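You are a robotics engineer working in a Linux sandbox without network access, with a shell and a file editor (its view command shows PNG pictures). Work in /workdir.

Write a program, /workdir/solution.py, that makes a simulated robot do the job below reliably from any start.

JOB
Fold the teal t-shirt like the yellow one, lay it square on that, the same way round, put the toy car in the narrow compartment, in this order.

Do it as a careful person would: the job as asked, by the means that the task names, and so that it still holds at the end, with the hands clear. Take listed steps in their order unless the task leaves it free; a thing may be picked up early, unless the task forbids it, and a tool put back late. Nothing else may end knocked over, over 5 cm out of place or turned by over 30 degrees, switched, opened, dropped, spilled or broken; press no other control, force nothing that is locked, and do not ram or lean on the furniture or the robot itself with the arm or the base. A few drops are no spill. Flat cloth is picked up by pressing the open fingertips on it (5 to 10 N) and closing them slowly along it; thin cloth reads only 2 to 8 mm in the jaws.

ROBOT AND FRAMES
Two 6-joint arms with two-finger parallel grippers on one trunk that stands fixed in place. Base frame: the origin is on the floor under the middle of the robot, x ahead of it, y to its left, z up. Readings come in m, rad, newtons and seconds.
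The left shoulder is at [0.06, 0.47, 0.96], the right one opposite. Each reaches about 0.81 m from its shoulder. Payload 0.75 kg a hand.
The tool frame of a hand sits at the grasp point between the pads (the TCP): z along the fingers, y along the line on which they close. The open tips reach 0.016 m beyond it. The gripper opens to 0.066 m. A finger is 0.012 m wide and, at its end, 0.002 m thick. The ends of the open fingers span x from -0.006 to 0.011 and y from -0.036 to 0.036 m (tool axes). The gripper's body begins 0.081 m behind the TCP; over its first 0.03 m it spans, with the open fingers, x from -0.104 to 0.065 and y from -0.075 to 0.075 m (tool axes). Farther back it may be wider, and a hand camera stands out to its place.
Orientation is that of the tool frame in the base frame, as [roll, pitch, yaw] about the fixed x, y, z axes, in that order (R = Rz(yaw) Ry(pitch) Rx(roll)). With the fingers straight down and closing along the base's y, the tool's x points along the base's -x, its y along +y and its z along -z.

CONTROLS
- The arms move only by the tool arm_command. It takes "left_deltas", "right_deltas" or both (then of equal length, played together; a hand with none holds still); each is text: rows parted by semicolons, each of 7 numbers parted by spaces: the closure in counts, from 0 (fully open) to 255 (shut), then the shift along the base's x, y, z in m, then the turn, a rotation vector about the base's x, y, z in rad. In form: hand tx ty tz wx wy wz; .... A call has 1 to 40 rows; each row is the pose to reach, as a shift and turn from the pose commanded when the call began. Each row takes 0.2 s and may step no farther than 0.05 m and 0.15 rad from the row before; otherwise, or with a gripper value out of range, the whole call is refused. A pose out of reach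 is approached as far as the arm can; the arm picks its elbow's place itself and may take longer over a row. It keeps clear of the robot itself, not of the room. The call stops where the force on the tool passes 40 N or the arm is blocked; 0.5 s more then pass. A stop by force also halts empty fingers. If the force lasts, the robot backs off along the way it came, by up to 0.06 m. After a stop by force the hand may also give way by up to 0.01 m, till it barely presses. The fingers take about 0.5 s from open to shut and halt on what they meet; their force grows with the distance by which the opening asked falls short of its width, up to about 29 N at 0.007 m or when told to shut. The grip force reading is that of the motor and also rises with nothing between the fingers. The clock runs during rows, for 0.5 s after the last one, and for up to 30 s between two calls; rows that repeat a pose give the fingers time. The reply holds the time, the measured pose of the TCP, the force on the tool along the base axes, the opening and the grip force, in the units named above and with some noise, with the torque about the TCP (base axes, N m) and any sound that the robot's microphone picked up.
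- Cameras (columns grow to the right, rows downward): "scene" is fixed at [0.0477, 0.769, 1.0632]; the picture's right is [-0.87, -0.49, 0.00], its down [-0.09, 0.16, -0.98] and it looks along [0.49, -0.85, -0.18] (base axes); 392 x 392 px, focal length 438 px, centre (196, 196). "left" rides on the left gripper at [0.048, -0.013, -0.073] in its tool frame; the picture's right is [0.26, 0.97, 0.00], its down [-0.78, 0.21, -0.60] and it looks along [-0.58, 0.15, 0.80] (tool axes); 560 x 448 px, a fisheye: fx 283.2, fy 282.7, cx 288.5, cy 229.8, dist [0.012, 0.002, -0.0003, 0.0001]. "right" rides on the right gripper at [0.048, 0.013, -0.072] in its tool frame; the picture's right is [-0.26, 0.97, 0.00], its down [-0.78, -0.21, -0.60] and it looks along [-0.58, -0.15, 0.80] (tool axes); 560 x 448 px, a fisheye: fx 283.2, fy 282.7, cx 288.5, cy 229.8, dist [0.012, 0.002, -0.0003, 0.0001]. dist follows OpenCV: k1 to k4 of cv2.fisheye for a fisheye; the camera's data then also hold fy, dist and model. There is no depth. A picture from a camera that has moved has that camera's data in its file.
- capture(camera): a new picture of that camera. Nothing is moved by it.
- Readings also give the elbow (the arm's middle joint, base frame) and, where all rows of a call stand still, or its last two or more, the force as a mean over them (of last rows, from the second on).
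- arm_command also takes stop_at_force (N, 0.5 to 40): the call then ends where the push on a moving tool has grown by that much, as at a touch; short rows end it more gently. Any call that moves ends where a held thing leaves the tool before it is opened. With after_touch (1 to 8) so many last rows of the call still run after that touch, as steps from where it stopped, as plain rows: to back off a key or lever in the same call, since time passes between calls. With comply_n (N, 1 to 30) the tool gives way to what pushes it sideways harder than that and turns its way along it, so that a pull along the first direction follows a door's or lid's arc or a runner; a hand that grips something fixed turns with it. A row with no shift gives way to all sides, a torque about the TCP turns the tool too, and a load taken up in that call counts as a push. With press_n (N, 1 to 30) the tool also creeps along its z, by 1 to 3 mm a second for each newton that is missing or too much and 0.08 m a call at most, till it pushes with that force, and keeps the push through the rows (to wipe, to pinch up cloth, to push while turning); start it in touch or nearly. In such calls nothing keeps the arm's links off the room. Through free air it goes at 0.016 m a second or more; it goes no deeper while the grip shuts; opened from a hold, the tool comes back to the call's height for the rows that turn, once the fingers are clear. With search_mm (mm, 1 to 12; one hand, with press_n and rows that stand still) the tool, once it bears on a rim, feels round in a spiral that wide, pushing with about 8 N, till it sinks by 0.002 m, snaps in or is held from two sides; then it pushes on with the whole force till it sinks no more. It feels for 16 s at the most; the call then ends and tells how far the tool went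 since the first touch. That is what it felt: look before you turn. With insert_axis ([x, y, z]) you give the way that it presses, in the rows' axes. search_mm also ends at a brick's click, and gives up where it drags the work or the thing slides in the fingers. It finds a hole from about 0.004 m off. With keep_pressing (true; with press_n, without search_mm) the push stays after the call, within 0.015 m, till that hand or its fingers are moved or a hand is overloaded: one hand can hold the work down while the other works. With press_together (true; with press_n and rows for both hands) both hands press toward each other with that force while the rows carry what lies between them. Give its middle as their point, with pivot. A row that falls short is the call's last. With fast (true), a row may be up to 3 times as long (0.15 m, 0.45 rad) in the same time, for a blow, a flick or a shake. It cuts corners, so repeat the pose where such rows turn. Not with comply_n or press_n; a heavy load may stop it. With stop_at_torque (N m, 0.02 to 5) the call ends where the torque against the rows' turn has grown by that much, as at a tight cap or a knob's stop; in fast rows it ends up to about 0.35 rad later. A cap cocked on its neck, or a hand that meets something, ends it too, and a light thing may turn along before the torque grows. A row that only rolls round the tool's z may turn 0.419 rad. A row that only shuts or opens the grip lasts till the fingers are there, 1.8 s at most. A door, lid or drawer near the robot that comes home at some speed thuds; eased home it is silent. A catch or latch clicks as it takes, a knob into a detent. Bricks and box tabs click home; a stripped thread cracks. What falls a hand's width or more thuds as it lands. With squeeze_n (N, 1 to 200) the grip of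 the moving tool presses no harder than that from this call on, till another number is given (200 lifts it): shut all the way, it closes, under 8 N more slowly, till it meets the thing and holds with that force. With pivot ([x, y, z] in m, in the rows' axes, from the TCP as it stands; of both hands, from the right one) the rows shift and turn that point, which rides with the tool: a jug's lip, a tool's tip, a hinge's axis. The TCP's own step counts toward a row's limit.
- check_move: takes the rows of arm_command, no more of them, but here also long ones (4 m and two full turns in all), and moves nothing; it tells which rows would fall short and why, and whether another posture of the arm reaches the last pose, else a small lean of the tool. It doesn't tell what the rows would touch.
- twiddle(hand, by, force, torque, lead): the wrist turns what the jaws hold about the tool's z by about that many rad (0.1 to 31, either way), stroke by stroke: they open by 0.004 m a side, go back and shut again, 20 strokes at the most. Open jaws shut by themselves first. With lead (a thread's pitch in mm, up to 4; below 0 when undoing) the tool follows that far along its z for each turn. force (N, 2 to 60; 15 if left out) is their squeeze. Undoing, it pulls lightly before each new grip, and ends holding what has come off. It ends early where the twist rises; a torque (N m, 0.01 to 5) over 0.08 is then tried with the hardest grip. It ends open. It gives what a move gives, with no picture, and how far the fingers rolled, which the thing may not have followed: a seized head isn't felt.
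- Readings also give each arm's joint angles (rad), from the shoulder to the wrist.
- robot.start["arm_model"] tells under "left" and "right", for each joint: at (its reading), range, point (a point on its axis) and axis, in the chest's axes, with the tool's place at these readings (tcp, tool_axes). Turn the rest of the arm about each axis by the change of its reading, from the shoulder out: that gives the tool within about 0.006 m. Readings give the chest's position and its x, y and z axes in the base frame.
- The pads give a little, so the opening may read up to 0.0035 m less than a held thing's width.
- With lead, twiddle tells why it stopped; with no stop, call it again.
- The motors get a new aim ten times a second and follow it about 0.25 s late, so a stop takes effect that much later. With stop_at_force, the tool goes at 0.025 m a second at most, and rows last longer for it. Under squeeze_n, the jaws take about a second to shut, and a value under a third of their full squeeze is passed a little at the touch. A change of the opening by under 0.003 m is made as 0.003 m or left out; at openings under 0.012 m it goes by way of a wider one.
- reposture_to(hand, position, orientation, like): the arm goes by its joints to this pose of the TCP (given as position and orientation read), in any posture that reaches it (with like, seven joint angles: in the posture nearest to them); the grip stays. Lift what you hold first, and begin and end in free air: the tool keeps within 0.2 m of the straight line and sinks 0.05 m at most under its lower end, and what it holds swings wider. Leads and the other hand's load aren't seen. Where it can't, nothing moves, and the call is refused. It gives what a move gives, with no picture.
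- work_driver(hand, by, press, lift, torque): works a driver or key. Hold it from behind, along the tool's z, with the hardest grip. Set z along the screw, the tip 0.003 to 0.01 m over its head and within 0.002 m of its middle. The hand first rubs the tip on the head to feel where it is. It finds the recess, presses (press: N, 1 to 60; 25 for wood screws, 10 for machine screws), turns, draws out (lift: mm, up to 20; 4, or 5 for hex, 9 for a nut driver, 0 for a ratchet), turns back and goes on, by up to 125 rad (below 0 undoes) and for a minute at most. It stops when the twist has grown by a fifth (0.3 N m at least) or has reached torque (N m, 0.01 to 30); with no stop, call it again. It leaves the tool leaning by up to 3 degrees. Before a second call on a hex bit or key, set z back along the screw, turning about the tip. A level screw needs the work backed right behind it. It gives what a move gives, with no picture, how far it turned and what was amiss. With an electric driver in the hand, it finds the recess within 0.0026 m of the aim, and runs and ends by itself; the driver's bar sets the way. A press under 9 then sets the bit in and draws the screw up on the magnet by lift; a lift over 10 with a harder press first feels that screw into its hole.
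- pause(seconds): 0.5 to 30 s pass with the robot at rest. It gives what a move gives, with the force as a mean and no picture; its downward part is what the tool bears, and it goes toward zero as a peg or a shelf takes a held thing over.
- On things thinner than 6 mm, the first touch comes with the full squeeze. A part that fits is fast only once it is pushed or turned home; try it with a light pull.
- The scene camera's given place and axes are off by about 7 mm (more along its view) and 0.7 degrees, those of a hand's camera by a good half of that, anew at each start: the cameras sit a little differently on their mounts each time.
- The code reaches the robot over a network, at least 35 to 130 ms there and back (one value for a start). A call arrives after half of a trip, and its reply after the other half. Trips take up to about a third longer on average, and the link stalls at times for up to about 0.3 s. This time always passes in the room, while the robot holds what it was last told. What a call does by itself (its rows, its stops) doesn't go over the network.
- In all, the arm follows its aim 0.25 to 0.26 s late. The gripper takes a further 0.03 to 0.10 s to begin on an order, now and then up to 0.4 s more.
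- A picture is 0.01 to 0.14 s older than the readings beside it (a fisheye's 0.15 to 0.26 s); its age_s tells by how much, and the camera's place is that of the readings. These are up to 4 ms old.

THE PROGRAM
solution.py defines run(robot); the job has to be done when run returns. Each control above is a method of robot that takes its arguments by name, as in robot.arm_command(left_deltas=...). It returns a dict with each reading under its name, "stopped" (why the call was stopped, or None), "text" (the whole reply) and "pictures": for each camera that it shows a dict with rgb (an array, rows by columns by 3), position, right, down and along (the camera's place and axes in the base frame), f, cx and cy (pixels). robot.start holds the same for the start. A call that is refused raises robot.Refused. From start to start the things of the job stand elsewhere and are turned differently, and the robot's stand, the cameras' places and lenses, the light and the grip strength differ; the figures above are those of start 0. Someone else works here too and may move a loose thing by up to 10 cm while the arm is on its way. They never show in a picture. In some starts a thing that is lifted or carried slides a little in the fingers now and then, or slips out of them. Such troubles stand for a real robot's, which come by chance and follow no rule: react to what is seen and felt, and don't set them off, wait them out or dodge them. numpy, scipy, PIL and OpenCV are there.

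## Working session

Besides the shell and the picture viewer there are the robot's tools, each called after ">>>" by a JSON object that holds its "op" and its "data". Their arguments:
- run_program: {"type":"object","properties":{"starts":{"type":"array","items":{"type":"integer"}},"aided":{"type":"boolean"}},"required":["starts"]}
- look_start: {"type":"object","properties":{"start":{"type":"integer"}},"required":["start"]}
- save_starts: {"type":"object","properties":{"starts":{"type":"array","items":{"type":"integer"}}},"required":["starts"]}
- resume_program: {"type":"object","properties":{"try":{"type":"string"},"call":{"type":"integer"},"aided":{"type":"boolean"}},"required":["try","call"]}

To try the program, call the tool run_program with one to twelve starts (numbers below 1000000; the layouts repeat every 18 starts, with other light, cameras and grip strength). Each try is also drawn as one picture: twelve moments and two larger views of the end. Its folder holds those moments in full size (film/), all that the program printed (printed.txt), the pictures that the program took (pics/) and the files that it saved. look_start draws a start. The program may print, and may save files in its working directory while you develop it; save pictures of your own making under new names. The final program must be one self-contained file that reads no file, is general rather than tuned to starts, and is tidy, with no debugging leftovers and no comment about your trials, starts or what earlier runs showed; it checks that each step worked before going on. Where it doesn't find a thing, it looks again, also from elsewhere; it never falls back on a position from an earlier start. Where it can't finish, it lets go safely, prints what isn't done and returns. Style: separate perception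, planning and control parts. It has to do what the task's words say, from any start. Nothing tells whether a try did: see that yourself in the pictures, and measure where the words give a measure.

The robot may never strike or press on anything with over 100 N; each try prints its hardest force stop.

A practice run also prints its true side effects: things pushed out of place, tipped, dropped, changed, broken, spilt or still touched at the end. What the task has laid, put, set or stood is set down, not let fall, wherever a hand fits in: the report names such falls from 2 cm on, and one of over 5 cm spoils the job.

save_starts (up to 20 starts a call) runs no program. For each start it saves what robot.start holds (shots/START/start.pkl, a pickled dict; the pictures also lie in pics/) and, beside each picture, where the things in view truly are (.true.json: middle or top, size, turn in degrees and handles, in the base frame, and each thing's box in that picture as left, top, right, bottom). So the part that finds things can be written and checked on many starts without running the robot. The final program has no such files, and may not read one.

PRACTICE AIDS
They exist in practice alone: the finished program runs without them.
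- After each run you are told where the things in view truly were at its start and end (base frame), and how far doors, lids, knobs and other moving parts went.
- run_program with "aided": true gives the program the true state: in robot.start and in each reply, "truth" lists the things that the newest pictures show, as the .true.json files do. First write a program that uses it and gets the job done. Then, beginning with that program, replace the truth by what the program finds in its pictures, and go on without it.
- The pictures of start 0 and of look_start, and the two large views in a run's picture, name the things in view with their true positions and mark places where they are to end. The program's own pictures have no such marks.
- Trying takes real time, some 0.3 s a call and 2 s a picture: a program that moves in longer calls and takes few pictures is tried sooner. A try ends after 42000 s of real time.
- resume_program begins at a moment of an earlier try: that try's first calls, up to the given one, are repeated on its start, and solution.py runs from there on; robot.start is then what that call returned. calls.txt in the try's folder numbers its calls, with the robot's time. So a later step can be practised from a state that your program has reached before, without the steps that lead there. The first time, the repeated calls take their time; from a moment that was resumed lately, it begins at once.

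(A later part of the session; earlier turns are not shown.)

```bash
cd /workdir; wc -l src/*.py; cat src/e_task.py
```

```text
  204 src/a_geometry.py
  195 src/b1_calibration.py
  231 src/b2_things.py
  184 src/b3_shirt.py
  434 src/c_planning.py
  252 src/d_control.py
  432 src/e_task.py
 1932 total
# =====================================================================================
# The job
# =====================================================================================

MOST_STEPS = 40
VIEWPOINTS = ((-25, 0.0, -0.05), (20, 0.0, 0.04), (-55, 0.05, -0.12), (0, 0.12, 0.08), (-10, -0.08, 0.0))
FOLDING, LAYING, STOWING = "fold the t-shirt", "lay it on the yellow one", "put the car in the compartment"


class Job:
    """The steps of the job. Each looks first, checks what the last one left, and names the next."""

    def __init__(self, robot):
        self.robot = robot
        self.hands = Hands(robot)
        self.arms = self.hands.arms
        self.undone = [FOLDING, LAYING, STOWING]
        self.bench = self.room = self.box = self.pile = self.compartment = self.car = self.heap = None
        self.home = None            # where the box stood when it was first moved
        self.shirt_place = None
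        self.collar = None          # the heading of the collar on the shirt that is being folded
        self.loose_end = None       # the heading in which a good corner to lift it by is to be sought
        self.way_back = {}          # for each hand, how to put back what it holds
        self.surveys = self.liftings = self.failed_liftings = self.foldings = 0

    def work(self, step, most=MOST_STEPS):
        for _ in range(most):
            try:
                if self.hands.adrift:
                    self.hands.rest()
                step = step()
            except (Failure, ValueError, self.robot.Refused) as trouble:
                print(f"Trouble in {step.__name__}: {trouble}")
                self.let_go()
            if step is None:
                return

    # ---------------------------------------------------------------- looking

    def views_of(self, place, height):
        """Ever more pictures of a place, from several sides."""
        hand = "left" if place[1] > self.bench.right else "right"
        views, side = [], SIDES[hand]
        self.hands.make_room_for(hand)
        for yaw, ahead, across in VIEWPOINTS:
            pose = viewing(self.arms[hand], place + [ahead, across * side], height, rad(yaw) * side)
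            self.hands.travel(FULL_OPENING, **{hand: pose})
            views += self.hands.look(hand)
            yield views

    def look_at_shirt(self, level=0.004, height=0.45, enough=None):
        """Find the shirt; looks on till all of it is seen, or as much as is `enough`."""
        shirt = None
        for views in self.views_of(self.shirt_place, height):
            shirt = find_shirt(views, level)
            if shirt and (enough(shirt) if enough else shirt.whole and len(views) > 1):
                break
        if shirt is None:
            self.heap = None
            self.shirt_place = self.box.centre if self.shirt_place[1] > 0 else hanging_place(self.bench)
            raise Failure("the teal shirt is not seen")
        self.heap = shirt.block(0.0)._replace(top=TABLE_Z + 2 * PACKET_HEIGHT)
        self.shirt_place = self.heap.centre
        return shirt

    def look_at_box(self):
        """Find the box again, and with it what it holds; gives the pictures."""
        for views in self.views_of(self.box.centre, 0.42):
            box = find_box(views, self.pile) if len(views) > 1 else None
            if box and dist(box.size, self.box.size) < 0.015:
                self.box_is_at(box._replace(size=self.box.size))
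                return views
        raise Failure("the box is not seen")

    def box_is_at(self, box):
        self.pile, self.compartment = self.pile.carried(self.box, box), self.compartment.carried(self.box, box)
        self.box = box

    def floor_at(self, place):
        """The height of what a thing at this place would rest on."""
        if self.box.distance(place) > 0:
            return 0.0
        if self.compartment.distance(place) < 0.003:
            return COMPARTMENT_FLOOR
        return PILE_HEIGHT + PACKET_HEIGHT * (LAYING not in self.undone)

    def car_in(self, views):
        """The car in these pictures, on the table or in the box."""
        for floor in (0.0, COMPARTMENT_FLOOR, self.floor_at(self.pile.centre)):
            car = find_car(views, floor)
            if car and self.floor_at(car.centre) == floor:
                return car
        return None

    def look_at_car(self):
        """Find the car where it was last, else anywhere on the table."""
        places = [np.array([self.bench.near + ahead, y]) for ahead in (0.15, 0.42) for y in (-0.4, -0.1, 0.2)]
        for place in [self.car.centre] + places:
            for views in itertools.islice(self.views_of(place, 0.33), 2):
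                car = self.car_in(views[-1:])
                if car:
                    self.car = car
                    return
        raise Failure("the car is not seen")

    # ---------------------------------------------------------------- getting ready

    def survey(self):
        hands, views = self.hands, []
        shift = np.array([(0.0, 0.0, 0.0), (0.03, -0.05, 0.02), (-0.02, 0.04, 0.01)])[self.surveys % 3]
        self.surveys += 1
        for poses in survey_poses(shift):
            hands.travel(**poses)
            views += hands.look(*HANDS)
        table = calibrate(views, list(self.arms.values()))
        self.bench = bench_on(table)
        hands.aim = {h: hands.pose(h) for h in HANDS}
        self.pile, self.car = find_pile(views), find_car(views)
        self.box = self.pile and find_box(views, self.pile)
        shirt = find_shirt(views, 0.004)
        if not (self.box and self.car and shirt):
            raise Failure("not all things of the job are seen")
        self.shirt_place = shirt.block(0.0).centre
        self.compartment = find_compartment(views, self.box, self.pile)
        self.room = Room(views, table, [self.box, self.car, shirt.block(0.0)])
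        return self.spread

    def make_way(self, needed):
        """Take the car off the blocks that are needed."""
        for _ in range(5):
            self.look_at_car()
            parking = parking_place(self.arms, self.bench, self.room, needed, self.car)
            if min(block.distance(self.car.outline()).min() for block in needed) > 0.016:
                return
            if dist(self.car.centre, parking.centre) < 0.012:
                return
            self.carry_car(parking)
        raise Failure("the car stays in the way")

    # ---------------------------------------------------------------- folding

    def spread(self):
        """Lift the shirt by a sleeve, take its lowest corner, and lay it out with one side folded over."""
        hands, left = self.hands, self.arms["left"]
        self.undone = [FOLDING, LAYING, STOWING]
        shirt = self.look_at_shirt()
        if self.box.distance(shirt.outline).min() < 0 or self.shirt_place[1] < self.bench.right:
            return self.fetch
        aside = box_off_the_bench(self.bench, self.home or self.box)
        if self.box.offset(aside) > 0.03 or folding_space(self.bench).distance(self.car.outline()).min() < 0:
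            self.make_way([folding_space(self.bench), *passing(self.box, aside)])
            self.move_box(aside, 0.015)
            shirt = self.look_at_shirt()
        corner = corner_to_lift(left, shirt, self.bench, self.loose_end, self.failed_liftings)
        if corner is None:
            return self.fetch
        self.liftings, self.failed_liftings = self.liftings + 1, self.failed_liftings + 1
        hands.travel(FULL_OPENING, right=round_the_hanging_end(self.arms["right"], hanging_place(self.bench))[0])
        hands.pinch("left", lambda extra: corner_pinch(left, corner, 0.012 + extra), 0.03)
        self.loose_end = self.heap = None
        hands.move(0.04, left=hoisting(left, hands.aim["left"], self.bench))
        span = self.take_hanging_end()
        hands.move(**diagonal_lay(self.arms, self.bench, span, EASY_LAY_X if self.liftings == 1 else FARTHEST_LAY_X))
        hands.release(["left"], 0.03)
        self.failed_liftings, self.loose_end = 0, rad((40, -110, 0)[self.liftings % 3])
        self.shirt_place = np.array([self.bench.near + 0.15, self.bench.right + 0.2])
        shirt = self.look_at_shirt(enough=lambda shirt: shirt.star is not None or len(shirt.views) > 1)
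        lie = fit_pattern(shirt, OPEN_TOP)
        if lie.fit < 0.7 or dist(lie.table(HEM_CORNER), hands.pose("right").tip[:2]) > 0.09:
            raise Failure("the shirt has not come to lie open")
        return self.turn_over(shirt, lie)

    def take_hanging_end(self):
        """Take the hanging shirt's lowest end with the right hand; gives the length between the hands."""
        hands, arm, place, misses = self.hands, self.arms["right"], hanging_place(self.bench), 0
        for _ in range(5):
            arc = round_the_hanging_end(arm, place)
            views = hands.look("right", wait=1.0)
            hands.move(0.04, 0.13, right=arc[1:])
            holder = hands.pose("left").tip
            ends = hanging_ends(views + hands.look("right"), holder)
            if not ends or dist(ends[0], holder) < 0.7 * HANGING_LENGTH:
                raise Failure("the shirt does not fall open")
            end = end_to_take(ends) + (0.008 * misses - 0.003) * UP
            if arm.radius(end) > LEVEL_REACH:
                place = within_level_reach(arm, place, end)
                hands.move(0.04, 0.13, right=round_the_hanging_end(arm, place)[1::-1])
                hands.move(0.01, left=holding_up(self.arms["left"], place))
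                continue
            swing = free_approach(arm, place, end, ends, misses)
            way_there, way_back = (arc[1::-1], arc[:1]) if swing > 0 else ([], arc[::-1])
            approach = taking_the_end(arm, end, arm.bearing(place) + swing, 0.008 + 0.006 * misses)
            hands.move(0.03, opening=0.055, right=way_there + approach)
            hands.set_opening(["right"], SHUT, 2)
            if hands.holding["right"]:
                return dist(holder, end)
            hands.move(0.04, 0.13, FULL_OPENING, right=approach[:1] + way_back)
            misses += 1
        raise Failure("the shirt's hanging end was not caught")

    def turn_over(self, shirt, lie):
        """Take the shoulder above the hem corner that the right hand holds, and lay the shirt on its other face."""
        hands = self.hands
        hands.pinch("left", lambda extra: shoulder_pinch(self.arms["left"], shirt, lie, 0.012 + extra), 0.026)
        held = hands.held()
        if not 0.27 < dist(held["left"].tip, held["right"].tip) < 0.36:
            raise Failure("the hands do not hold the ends of one side")
        ways, turning = curtain_lay(self.arms, self.bench, held)
        self.heap = None
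        hands.move(0.033, **ways)
        hands.move(0.02, right=turning)
        hands.release(HANDS)
        self.collar, self.shirt_place = np.pi / 2, np.array([self.bench.near + 0.15, self.bench.right + 0.18])
        return self.fold_side

    def fetch(self):
        """Bring a shirt that lies in the box or off the bench back onto the bench."""
        hand = min(HANDS, key=lambda h: self.arms[h].radius(self.shirt_place))
        shirt = self.look_at_shirt(self.floor_at(self.shirt_place) + 0.01)
        pose = fetching_pinch(self.arms[hand], shirt, self.loose_end, self.box, self.floor_at)
        self.hands.make_room_for(hand)
        self.hands.pinch(hand, lambda extra: raised(pose, -extra), 0.04)
        self.hands.move(**{hand: raised(pose, 0.07)})
        self.put_down(hand)
        return self.spread

    def start_again(self, fault):
        print("The shirt is folded anew:", fault)
        self.foldings, self.loose_end = self.foldings + 1, self.collar + rad(45)
        return self.spread

    def leeway(self):
        """By how much the checks on the folds are eased, so that the job does not go round for ever."""
        return 0.002 * max(self.foldings - 1, 0)

    def fold(self, ways):
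        """Make a fold with both hands; should one lose its hold, the other lays the cloth back."""
        self.way_back = {h: raised(pose, 0.015) for h, pose in self.hands.held().items()}
        self.hands.move(0.025, 0.13, **ways)
        self.way_back = {}

    def fold_side(self):
        """Fold the side that still lies open over the back."""
        shirt = self.look_at_shirt()
        lie = fit_pattern(shirt, OPEN_SIDE)
        corner = shirt.corner_near(lie.table(HEM_CORNER))
        if lie.fit < 0.8 or corner is None:
            return self.start_again("it does not lie flat")
        if shirt.star is not None:
            self.take_hem(corner)
            return self.turn_over(shirt, lie)
        folded = np.median(folded_edge(shirt, lie))
        if abs(folded - 0.08) > 0.025 + self.leeway():
            return self.start_again("its first fold is out of place")
        self.collar = lie.angle + np.pi / 2
        self.hands.pinch("left", lambda extra: sleeve_pinch(self.arms["left"], shirt, lie, 0.013 + extra), 0.023)
        self.take_hem(corner)
        crease = np.clip(STRIP_WIDTH - folded, 0.074, 0.086)
        self.fold(side_fold(self.arms, lie, self.hands.held(), crease))
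        self.hands.release(HANDS)
        return self.fold_across

    def take_hem(self, corner):
        self.hands.pinch("right", lambda extra: hem_pinch(self.arms["right"], corner, 0.02 + extra), 0.03, TWO_LAYERS)

    def fold_across(self):
        """Turn the strip's collar toward the robot, then fold the collar half over the hem half."""
        shirt = self.look_at_shirt(0.008, 0.48)
        strip = shirt.block(self.collar)
        if np.abs(strip.size - (STRIP_LENGTH, STRIP_WIDTH)).max() > 0.035 + self.leeway():
            return self.start_again("its sides are not folded in")
        if abs(wrap(strip.yaw - np.pi)) > rad(25):
            self.hands.drag("left", strip_swing(self.arms["left"], self.bench, strip))
            self.collar, self.shirt_place = np.pi, np.array([self.bench.near + 0.17, 0.13])
            return self.fold_across
        strip = strip.facing(0.0)
        self.hands.scoop(side_scoops(strip, shirt.sides(strip, FLIP_HOLD - strip.size[0] / 2), SQUARELY), 0.045)
        self.fold(collar_flip(self.arms, self.bench, strip, self.hands.held()))
        self.hands.withdraw(0.04)
        self.collar, self.shirt_place = 0.0, self.shirt_place - [0.06, 0.0]
        return self.lay_on_pile

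    # ---------------------------------------------------------------- laying

    def lay_on_pile(self):
        """Bring the box within reach of both hands, and carry the folded shirt onto the yellow one."""
        shirt = self.look_at_shirt(0.018, 0.38)
        packet = shirt.block(0.0)
        if self.box.distance(packet.centre) < 0.05:
            return self.check_pile
        fault = packet_fault(shirt, packet, self.leeway() + 0.004)
        if fault:
            return self.start_again(fault)
        self.undone = [LAYING, STOWING]
        views = self.look_at_box()
        self.pile = find_pile(views) or self.pile
        self.compartment = find_compartment(views, self.box, self.pile)
        scoops = side_scoops(packet, shirt.sides(packet, packet.size[0] / 2 - CARRY_HOLD), ASLANT)
        place = box_for_laying(self.arms, self.bench, self.room, self.box, self.pile, scoops)
        if place is not self.box:
            self.make_way(scooping_space(self.arms, packet, scoops) + passing(self.box, place, self.home or self.box))
            self.slide_box(place)
            return self.lay_on_pile
        self.hands.scoop(scoops, 0.064, max(dist(scoops["left"][0], scoops["right"][0]) - CARRY_SPAN, 0.044) / 2)
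        self.shirt_place = self.pile.centre
        self.hands.move(0.02, 0.08, **carrying(self.arms, packet, self.hands.held(), self.pile))
        self.hands.withdraw(0.03)
        return self.check_pile

    def check_pile(self):
        shirt = self.look_at_shirt(PILE_HEIGHT + PACKET_HEIGHT, 0.42)
        fault = packet_fault(shirt, shirt.block(self.pile.yaw), self.leeway())
        if fault:
            return self.start_again(fault)
        self.look_at_box()
        local = self.pile.local(shirt.outline)
        if np.abs(np.abs([local.min(0), local.max(0)]) - PACKET_SIZE / 2).max() > 0.023 + self.leeway():
            return self.start_again("it does not lie square on the yellow one")
        self.undone = [STOWING]
        return self.stow_car

    # ---------------------------------------------------------------- the car and the box

    def stow_car(self):
        """Put the box back where it stood, and the car into its narrow compartment."""
        if self.home:
            self.return_box()
        else:
            self.look_at_box()
        self.look_at_car()
        if self.compartment.distance(self.car.centre) > 0:
            self.carry_car(self.car._replace(centre=self.compartment.centre, yaw=self.compartment.yaw + np.pi / 2))
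            return self.stow_car
        self.undone = []
        return None

    def carry_car(self, goal):
        """Carry the car to its goal or, if no hand reaches both, to where the other hand can take it on."""
        hands, obstacles = self.hands, [self.box, self.heap]
        able = [h for h in HANDS if self.arms[h].radius([self.car.centre, goal.centre]).max() < CAR_REACH]
        hand = min(able or HANDS, key=lambda h: self.arms[h].radius(self.car.centre))
        arm = self.arms[hand]
        goal = goal if able else handover_place(self.arms, self.bench, self.room, obstacles, self.car)
        goal = goal._replace(top=TABLE_Z + self.floor_at(goal.centre) + CAR_HEIGHT)
        hands.make_room_for(hand)
        hands.travel(FULL_OPENING, **{hand: raised(car_grip(arm, self.car), 0.11)})
        car = self.car_in(hands.look(hand))
        if car is None or dist(car.centre, self.car.centre) > 0.02:
            raise Failure("the car is no longer where it was")
        grip = car_grip(arm, car)
        hands.move(0.02, opening=0.056, **{hand: raised(grip, 0.045)})
        hands.move(0.015, **{hand: hands.corrected(hand, grip)})
        hands.set_opening([hand], SHUT, 3)
        self.way_back = {hand: []}
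        if not 0.018 < hands.width[hand] < 0.045:
            raise Failure("the car was not caught")
        way = car_way(arm, obstacles, car, goal)
        self.way_back = {hand: way[-2::-1] + [grip]}
        hands.move(0.022, **{hand: way})
        hands.move(0.012, **{hand: hands.corrected(hand, car_set_down(arm, goal, hands.width[hand]))})
        hands.release([hand], hands.width[hand] + 0.006)
        self.car, self.way_back = goal, {}

    def return_box(self):
        self.move_box(self.home, 0.018)
        self.home = None

    def move_box(self, place, leeway):
        """Slide the box till it is seen to stand at this place."""
        for attempt in range(4):
            self.look_at_box()
            if self.box.offset(place) < leeway + 0.005 * attempt:
                return
            self.slide_box(place)
        raise Failure("the box does not come to its place")

    def slide_box(self, place):
        """Take the box by its end wall and slide it."""
        hands, arm = self.hands, self.arms["right"]
        hands.make_room_for("right")
        hands.travel(0.03, right=wall_grip(arm, self.box, 0.17))
        hands.move(0.018, right=wall_grip(arm, self.box, 0.047))
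        hands.set_opening(["right"], SHUT, 3)
        self.way_back = {"right": []}
        if not hands.holding["right"]:
            raise Failure("the box's wall was not caught")
        self.home = self.home or self.box
        hands.move(0.02, 0.06, right=wall_grip(arm, place, 0.047, wall_twist(self.box, place)))
        hands.release(["right"], 0.03)
        self.way_back = {}
        self.box_is_at(place)

    # ---------------------------------------------------------------- ending

    def let_go(self):
        """Set down what the hands hold, and send them to rest."""
        hands = self.hands
        holding = [h for h in HANDS if hands.holding[h]][:1]
        hands.holding = {h: False for h in HANDS}
        for action in (lambda: hands.release([h for h in HANDS if h not in holding], 0.04),
                       lambda: holding and self.put_down(*holding), hands.rest):
            try:
                action()
            except (Failure, self.robot.Refused) as trouble:
                print("Trouble in letting go:", trouble)
        self.way_back = {}

    def put_down(self, hand):
        """Put what this hand holds back where it was taken, else on the bench."""
        hands, pose = self.hands, self.hands.aim[hand]
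        on_the_table = self.heap and self.heap.centre[0] > self.bench.near + 0.05
        if hand in self.way_back:
            hands.move(**{hand: self.way_back[hand]})
        elif on_the_table and pose.tip[2] < TABLE_Z + 0.06:
            hands.move(**{hand: Pose(np.maximum(pose.tip, [self.bench.near + 0.03, -1.0, 0.0]), pose.R)})
        else:
            self.shirt_place = hanging_place(self.bench)
            self.loose_end = self.arms[hand].bearing(self.shirt_place) + np.pi
            hands.move(0.035, **{hand: setting_down(self.arms[hand], pose, self.bench)})
        hands.release([hand], max(hands.width[hand] + 0.006, 0.04), 0.14)

    def tidy_up(self):
        if self.home:
            self.return_box()
        self.hands.rest()


def run(robot):
    job = Job(robot)
    job.work(job.survey)
    job.work(job.tidy_up, 3)
    print("Not done: " + ", ".join(job.undone) if job.undone else "The job is done.")
```

```bash
cd /workdir; cat src/d_control.py
```

```text
# =====================================================================================
# Control: moving
# =====================================================================================

ROW_SHIFT, ROW_TURN, ROWS_PER_CALL = 0.048, 0.145, 40
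SHUT, EMPTY_WIDTH, TWO_LAYERS = 0.0, 0.0007, 0.0016


def rows_needed(a, b, shift=ROW_SHIFT, turn=ROW_TURN):
    travel = max(dist(a.tip, b.tip), dist(tcp(a), tcp(b)))
    return int(max(np.ceil(travel / shift), np.ceil(np.linalg.norm(rotvec(b.R @ a.R.T)) / turn), 1))


def tcp(pose):
    return pose.tip - TIP * pose.R[:, 2]


def row_text(origin, rows):
    lines = []
    for pose, opening in rows:
        closure = int(round(255 * np.clip(1 - opening / FULL_OPENING, 0, 1)))
        change = np.r_[tcp(pose) - tcp(origin), rotvec(pose.R @ origin.R.T)]
        lines.append(f"{closure} " + " ".join(f"{x:.5f}" for x in change))
    return "; ".join(lines)


def early_end(reply):
    """Why a call ended before its last row was done, or None."""
    return reply["stopped"] or next((line for line in reply["text"].splitlines() if "out of reach" in line), None)


def listed(ways):
    return {h: [way] if isinstance(way, Pose) else list(way) for h, way in ways.items()}


class Body:
    """Moves the hands in true coordinates, and keeps the newest readings."""

    def __init__(self, robot):
        self.robot = robot
        chest = np.array(robot.start["chest position"])
        self.arms = {h: Arm(robot.start["arm_model"][h], chest) for h in HANDS}
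        self.take(robot.start)
        self.opening = {h: FULL_OPENING for h in HANDS}
        self.holding = {h: False for h in HANDS}
        self.sent, self.aim, self.lag, self.adrift = {}, {}, {}, True
        for hand in HANDS:
            self.restart(hand)

    def take(self, reply):
        self.read, self.width = {}, {}
        for hand in HANDS:
            R = Rotation.from_euler("xyz", reply[hand + "_orientation"]).as_matrix()
            self.read[hand] = Pose(np.array(reply[hand + "_position"]) + TIP * R[:, 2], R)
            self.width[hand] = reply[hand + "_width"]

    def restart(self, hand):
        """Go on from the measured pose, which is roughly the robot's command after a stop."""
        self.sent[hand], self.aim[hand] = self.read[hand], self.pose(hand)
        self.lag[hand], self.adrift = np.zeros(6), True

    def rest(self):
        """Send both hands to their resting poses, which makes the commanded poses known exactly."""
        for hand, pose in REST.items():
            self.take(self.robot.reposture_to(
                hand=hand, position=tcp(pose).tolist(), like=np.insert(self.arms[hand].inverse(pose), 2, 0).tolist(),
                orientation=Rotation.from_matrix(pose.R).as_euler("xyz").tolist()))
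            self.restart(hand)
            self.sent[hand] = pose
        self.adrift = False

    def pose(self, hand):
        return self.arms[hand].true_pose(self.read[hand])

    def held(self):
        """Where the fingertips truly are, with the axes that they were sent to."""
        return {h: Pose(self.pose(h).tip, self.aim[h].R) for h in HANDS}

    def look(self, *hands, wait=0.5):
        """Pictures from these hands' cameras, once all has come to rest."""
        self.take(self.robot.pause(seconds=wait))
        self.check_holds()
        return [View(self.robot.capture(camera=h)["pictures"][h], self.arms[h], self.read[h]) for h in hands]

    def commands(self, hand, path):
        """The poses to command for a true path: joint errors, friction and limits are allowed for."""
        arm, lag, poses = self.arms[hand], self.lag[hand], []
        before = arm.inverse(self.aim[hand])
        for pose in path:
            q = arm.inverse(pose)
            lifting = np.array([0.004, 0.0042 * abs(arm.gravity_torque(q)[1]), 0.014, 0.004, 0.005, 0.005])
            lowering = np.array([0.004, 0.0, 0.002, 0.004, 0.003, 0.005])
            lag = np.clip(lag + 4 * (q - before), -lifting, lowering)
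            command = np.clip(q - arm.joint_error(q) + lag, *(arm.limits + [0.02, -0.02]).T)
            poses.append((arm.forward(command), lag))
            before = q
        return poses

    def play(self, paths, openings=None):
        """Run equally long true paths, one for each hand named, with one opening or one for each pose."""
        count = max(map(len, paths.values()), default=0)
        done, stops = 0, 0
        while done < count:
            commands = {h: self.commands(h, paths[h][done:]) for h in paths}
            rows, index, last = {h: [] for h in paths}, [], dict(self.sent)
            for i in range(count - done):
                parts = max(rows_needed(last[h], commands[h][i][0]) for h in paths)
                if index and len(index) + parts > ROWS_PER_CALL:
                    break
                for h in paths:
                    opening = self.opening[h] if openings is None else np.broadcast_to(openings, count)[done + i]
                    rows[h] += [(between(last[h], commands[h][i][0], (k + 1) / parts), opening) for k in range(parts)]
                    last[h] = commands[h][i][0]
                index += [i] * parts
            reply = self.robot.arm_command(**{h + "_deltas": row_text(self.sent[h], rows[h]) for h in paths})
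            self.take(reply)
            trouble = early_end(reply)
            row = re.search(r"row (\d+)", trouble or "")
            row = min(int(row[1]), len(index)) - 1 if row else -1
            for h in paths:
                self.sent[h], self.lag[h] = commands[h][index[row]]
                self.aim[h], self.opening[h] = paths[h][done + index[row]], rows[h][row][1]
                if reply["stopped"] or h in (trouble or ""):
                    self.restart(h)
            self.check_holds(trouble if "left the tool" in (trouble or "") else "")
            done, stops = done + index[row] + 1, stops + bool(trouble)
            if stops > 2:
                raise Failure("an arm is held up: " + trouble)

    def check_holds(self, slip=""):
        lost = [h for h in HANDS if self.holding[h] and (self.width[h] < EMPTY_WIDTH or h + " hand" in slip)]
        for hand in lost:
            self.holding[hand] = False
        if lost:
            raise Failure(f"the {' and the '.join(lost)} hand lost its hold")

    def check_reach(self, hand, pose):
        if self.arms[hand].margin(pose) < -0.05:
            raise Failure(f"the {hand} arm does not reach {np.round(pose.tip, 2)}")

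    def lines(self, starts, ways, step, turn):
        """Paths along straight lines through the poses, the hands going leg by leg together."""
        paths, at = {h: [] for h in ways}, dict(starts)
        for leg in zip(*ways.values()):
            ends = dict(zip(ways, leg))
            for h, end in ends.items():
                self.check_reach(h, end)
            count = max(rows_needed(at[h], ends[h], step, turn) for h in ways)
            for h in ways:
                paths[h] += [between(at[h], ends[h], (i + 1) / count) for i in range(count)]
            at.update(ends)
        return paths

    def move(self, step=0.028, turn=0.1, opening=None, **ways):
        """Move the hands named along straight lines through their poses."""
        self.play(self.lines(self.aim, listed(ways), step, turn), opening)

    def travel(self, opening=None, step=0.025, **ways):
        """Move the hands named to their first poses by turning each joint evenly, then on along lines."""
        ways, spans, count = listed(ways), {}, 1
        for h, (end, *_) in ways.items():
            self.check_reach(h, end)
            spans[h] = self.arms[h].inverse(self.aim[h]), self.arms[h].inverse(end)
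            coarse = [self.arms[h].forward(q) for q in np.linspace(*spans[h], 7)]
            count = max(count, *(rows_needed(a, b, 0.04 / 6, 0.125 / 6) for a, b in zip(coarse, coarse[1:])))
        onward = self.lines({h: way[0] for h, way in ways.items()}, {h: way[1:] for h, way in ways.items()}, step, 0.1)
        paths = {h: [self.arms[h].forward(q) for q in np.linspace(*spans[h], count + 1)[1:]] + onward[h] for h in ways}
        self.play(paths, opening)

    def set_opening(self, hands, opening, rows=1):
        """Open or shut the fingers where they are."""
        ramp = np.linspace(max((self.opening[h] for h in hands), default=0), opening, rows + 1)[1:]
        self.holding.update({h: False for h in hands})
        self.play({h: [raised(self.aim[h], 0.0002 * (i % 2 - 1)) for i in range(rows + 1)] for h in hands},
                  [*ramp, opening])
        self.holding.update({h: opening == SHUT and self.width[h] > EMPTY_WIDTH for h in hands})


# =====================================================================================
# Control: taking hold and letting go
# =====================================================================================

class Hands(Body):
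    """The ways in which the hands take hold of things."""

    def make_room_for(self, hand):
        """Park the other hand, unless it holds something."""
        other = HANDS[1 - HANDS.index(hand)]
        if not self.holding[other] and dist(self.aim[other].tip, PARKED[other].tip) > 0.01:
            self.travel(FULL_OPENING, **{other: PARKED[other]})

    def pressing(self, hand, pose, force):
        """The pose to aim at for the soft arm to press at `pose` with about this force."""
        return raised(pose, -force * self.arms[hand].radius(pose.tip) ** 2 / 310)

    def corrected(self, hand, pose):
        """The pose to aim at for the hand to get to `pose`, given how far it is off its aim now."""
        return Pose(pose.tip - self.pose(hand).tip + self.aim[hand].tip, pose.R)

    def pinch(self, hand, plan, opening=0.024, least=EMPTY_WIDTH):
        """Pinch up flat cloth, if may be to the `least` thickness; plan(extra) is so much farther from its edge."""
        arm = self.arms[hand]
        for extra, wanted in ((0.0, least), (0.004, least), (0.009, EMPTY_WIDTH)):
            pose = plan(extra)
            self.travel(opening + 2 * extra, **{hand: [raised(pose, 0.075 if extra else 0.12), raised(pose, 0.025)]})
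            creep = np.append(along(arm.bearing(pose.tip)) * 0.02 * max(arm.radius(pose.tip) - 0.4, 0), -0.002)
            self.move(0.009, **{hand: self.pressing(hand, self.corrected(hand, Pose(pose.tip - creep, pose.R)), 7)})
            self.set_opening([hand], SHUT, 5)
            if self.width[hand] > wanted:
                return
            self.release([hand], opening, 0.05)
        raise Failure("the cloth was not caught")

    def scoop(self, edges, opening, depth=0.022):
        """Slide the lower fingers under these edges and shut on all their layers."""
        table = {h: 0.0 for h in edges}

        def poses(*places):
            return {h: [scooping(self.arms[h], *edges[h], within, table[h] + height, width)
                        for within, height, width in places] for h in edges}

        self.travel(opening, **poses((-0.02, 0.14, opening), (-0.018, 0.03, opening)))
        self.move(0.006, **poses((-0.014, -0.002, opening)))
        table = {h: self.pose(h).tip[2] - level[0].tip[2] for h, level in poses((0.0, 0.0, opening)).items()}
        if self.adrift or max(table.values()) > 0.015:
            raise Failure("a hand has come down on something")
        self.move(0.01, **poses((-0.014, 0.0, opening), (depth, 0.002, opening)))
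        widths = [*np.linspace(opening, SHUT, 6)[1:], SHUT, SHUT]
        self.play(poses(*((depth, 0.003 + 0.0007 * i, w) for i, w in enumerate(widths[1:] + [SHUT]))), widths)
        self.holding.update({h: self.width[h] > EMPTY_WIDTH for h in edges})
        if not all(self.holding[h] for h in edges):
            raise Failure("the cloth's edge was not caught")

    def drag(self, hand, poses):
        """Draw cloth along under the open fingertips."""
        self.travel(FULL_OPENING, **{hand: [raised(poses[0], 0.12), raised(poses[0], 0.04)]})
        self.move(0.015, **{hand: self.pressing(hand, poses[0], 4)})
        self.move(0.02, 0.07, **{hand: [self.pressing(hand, pose, 4) for pose in poses[1:]]})
        self.move(**{hand: raised(poses[-1], 0.1)})

    def release(self, hands, opening=0.025, up=0.1):
        self.set_opening(hands, opening)
        poses = {h: raised(self.aim[h], up) for h in hands}
        self.move(**{h: pose if self.arms[h].margin(pose) > 0.05 else reaching(self.arms[h], pose.tip, yaw_of(pose))
                     for h, pose in poses.items()})

    def withdraw(self, opening):
        """Open both hands, the lower fingers staying where they are, and draw them out from under the cloth."""
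        widths = [*np.linspace(max(self.width.values()), opening, 5)[1:], opening]
        self.holding.update({h: False for h in HANDS})
        self.play({h: [opened(self.aim[h], width - self.width[h]) for width in widths] for h in HANDS}, widths)
        self.move(0.018, **{h: [backed(self.aim[h], 0.06), raised(backed(self.aim[h], 0.06), 0.08)] for h in HANDS})
```

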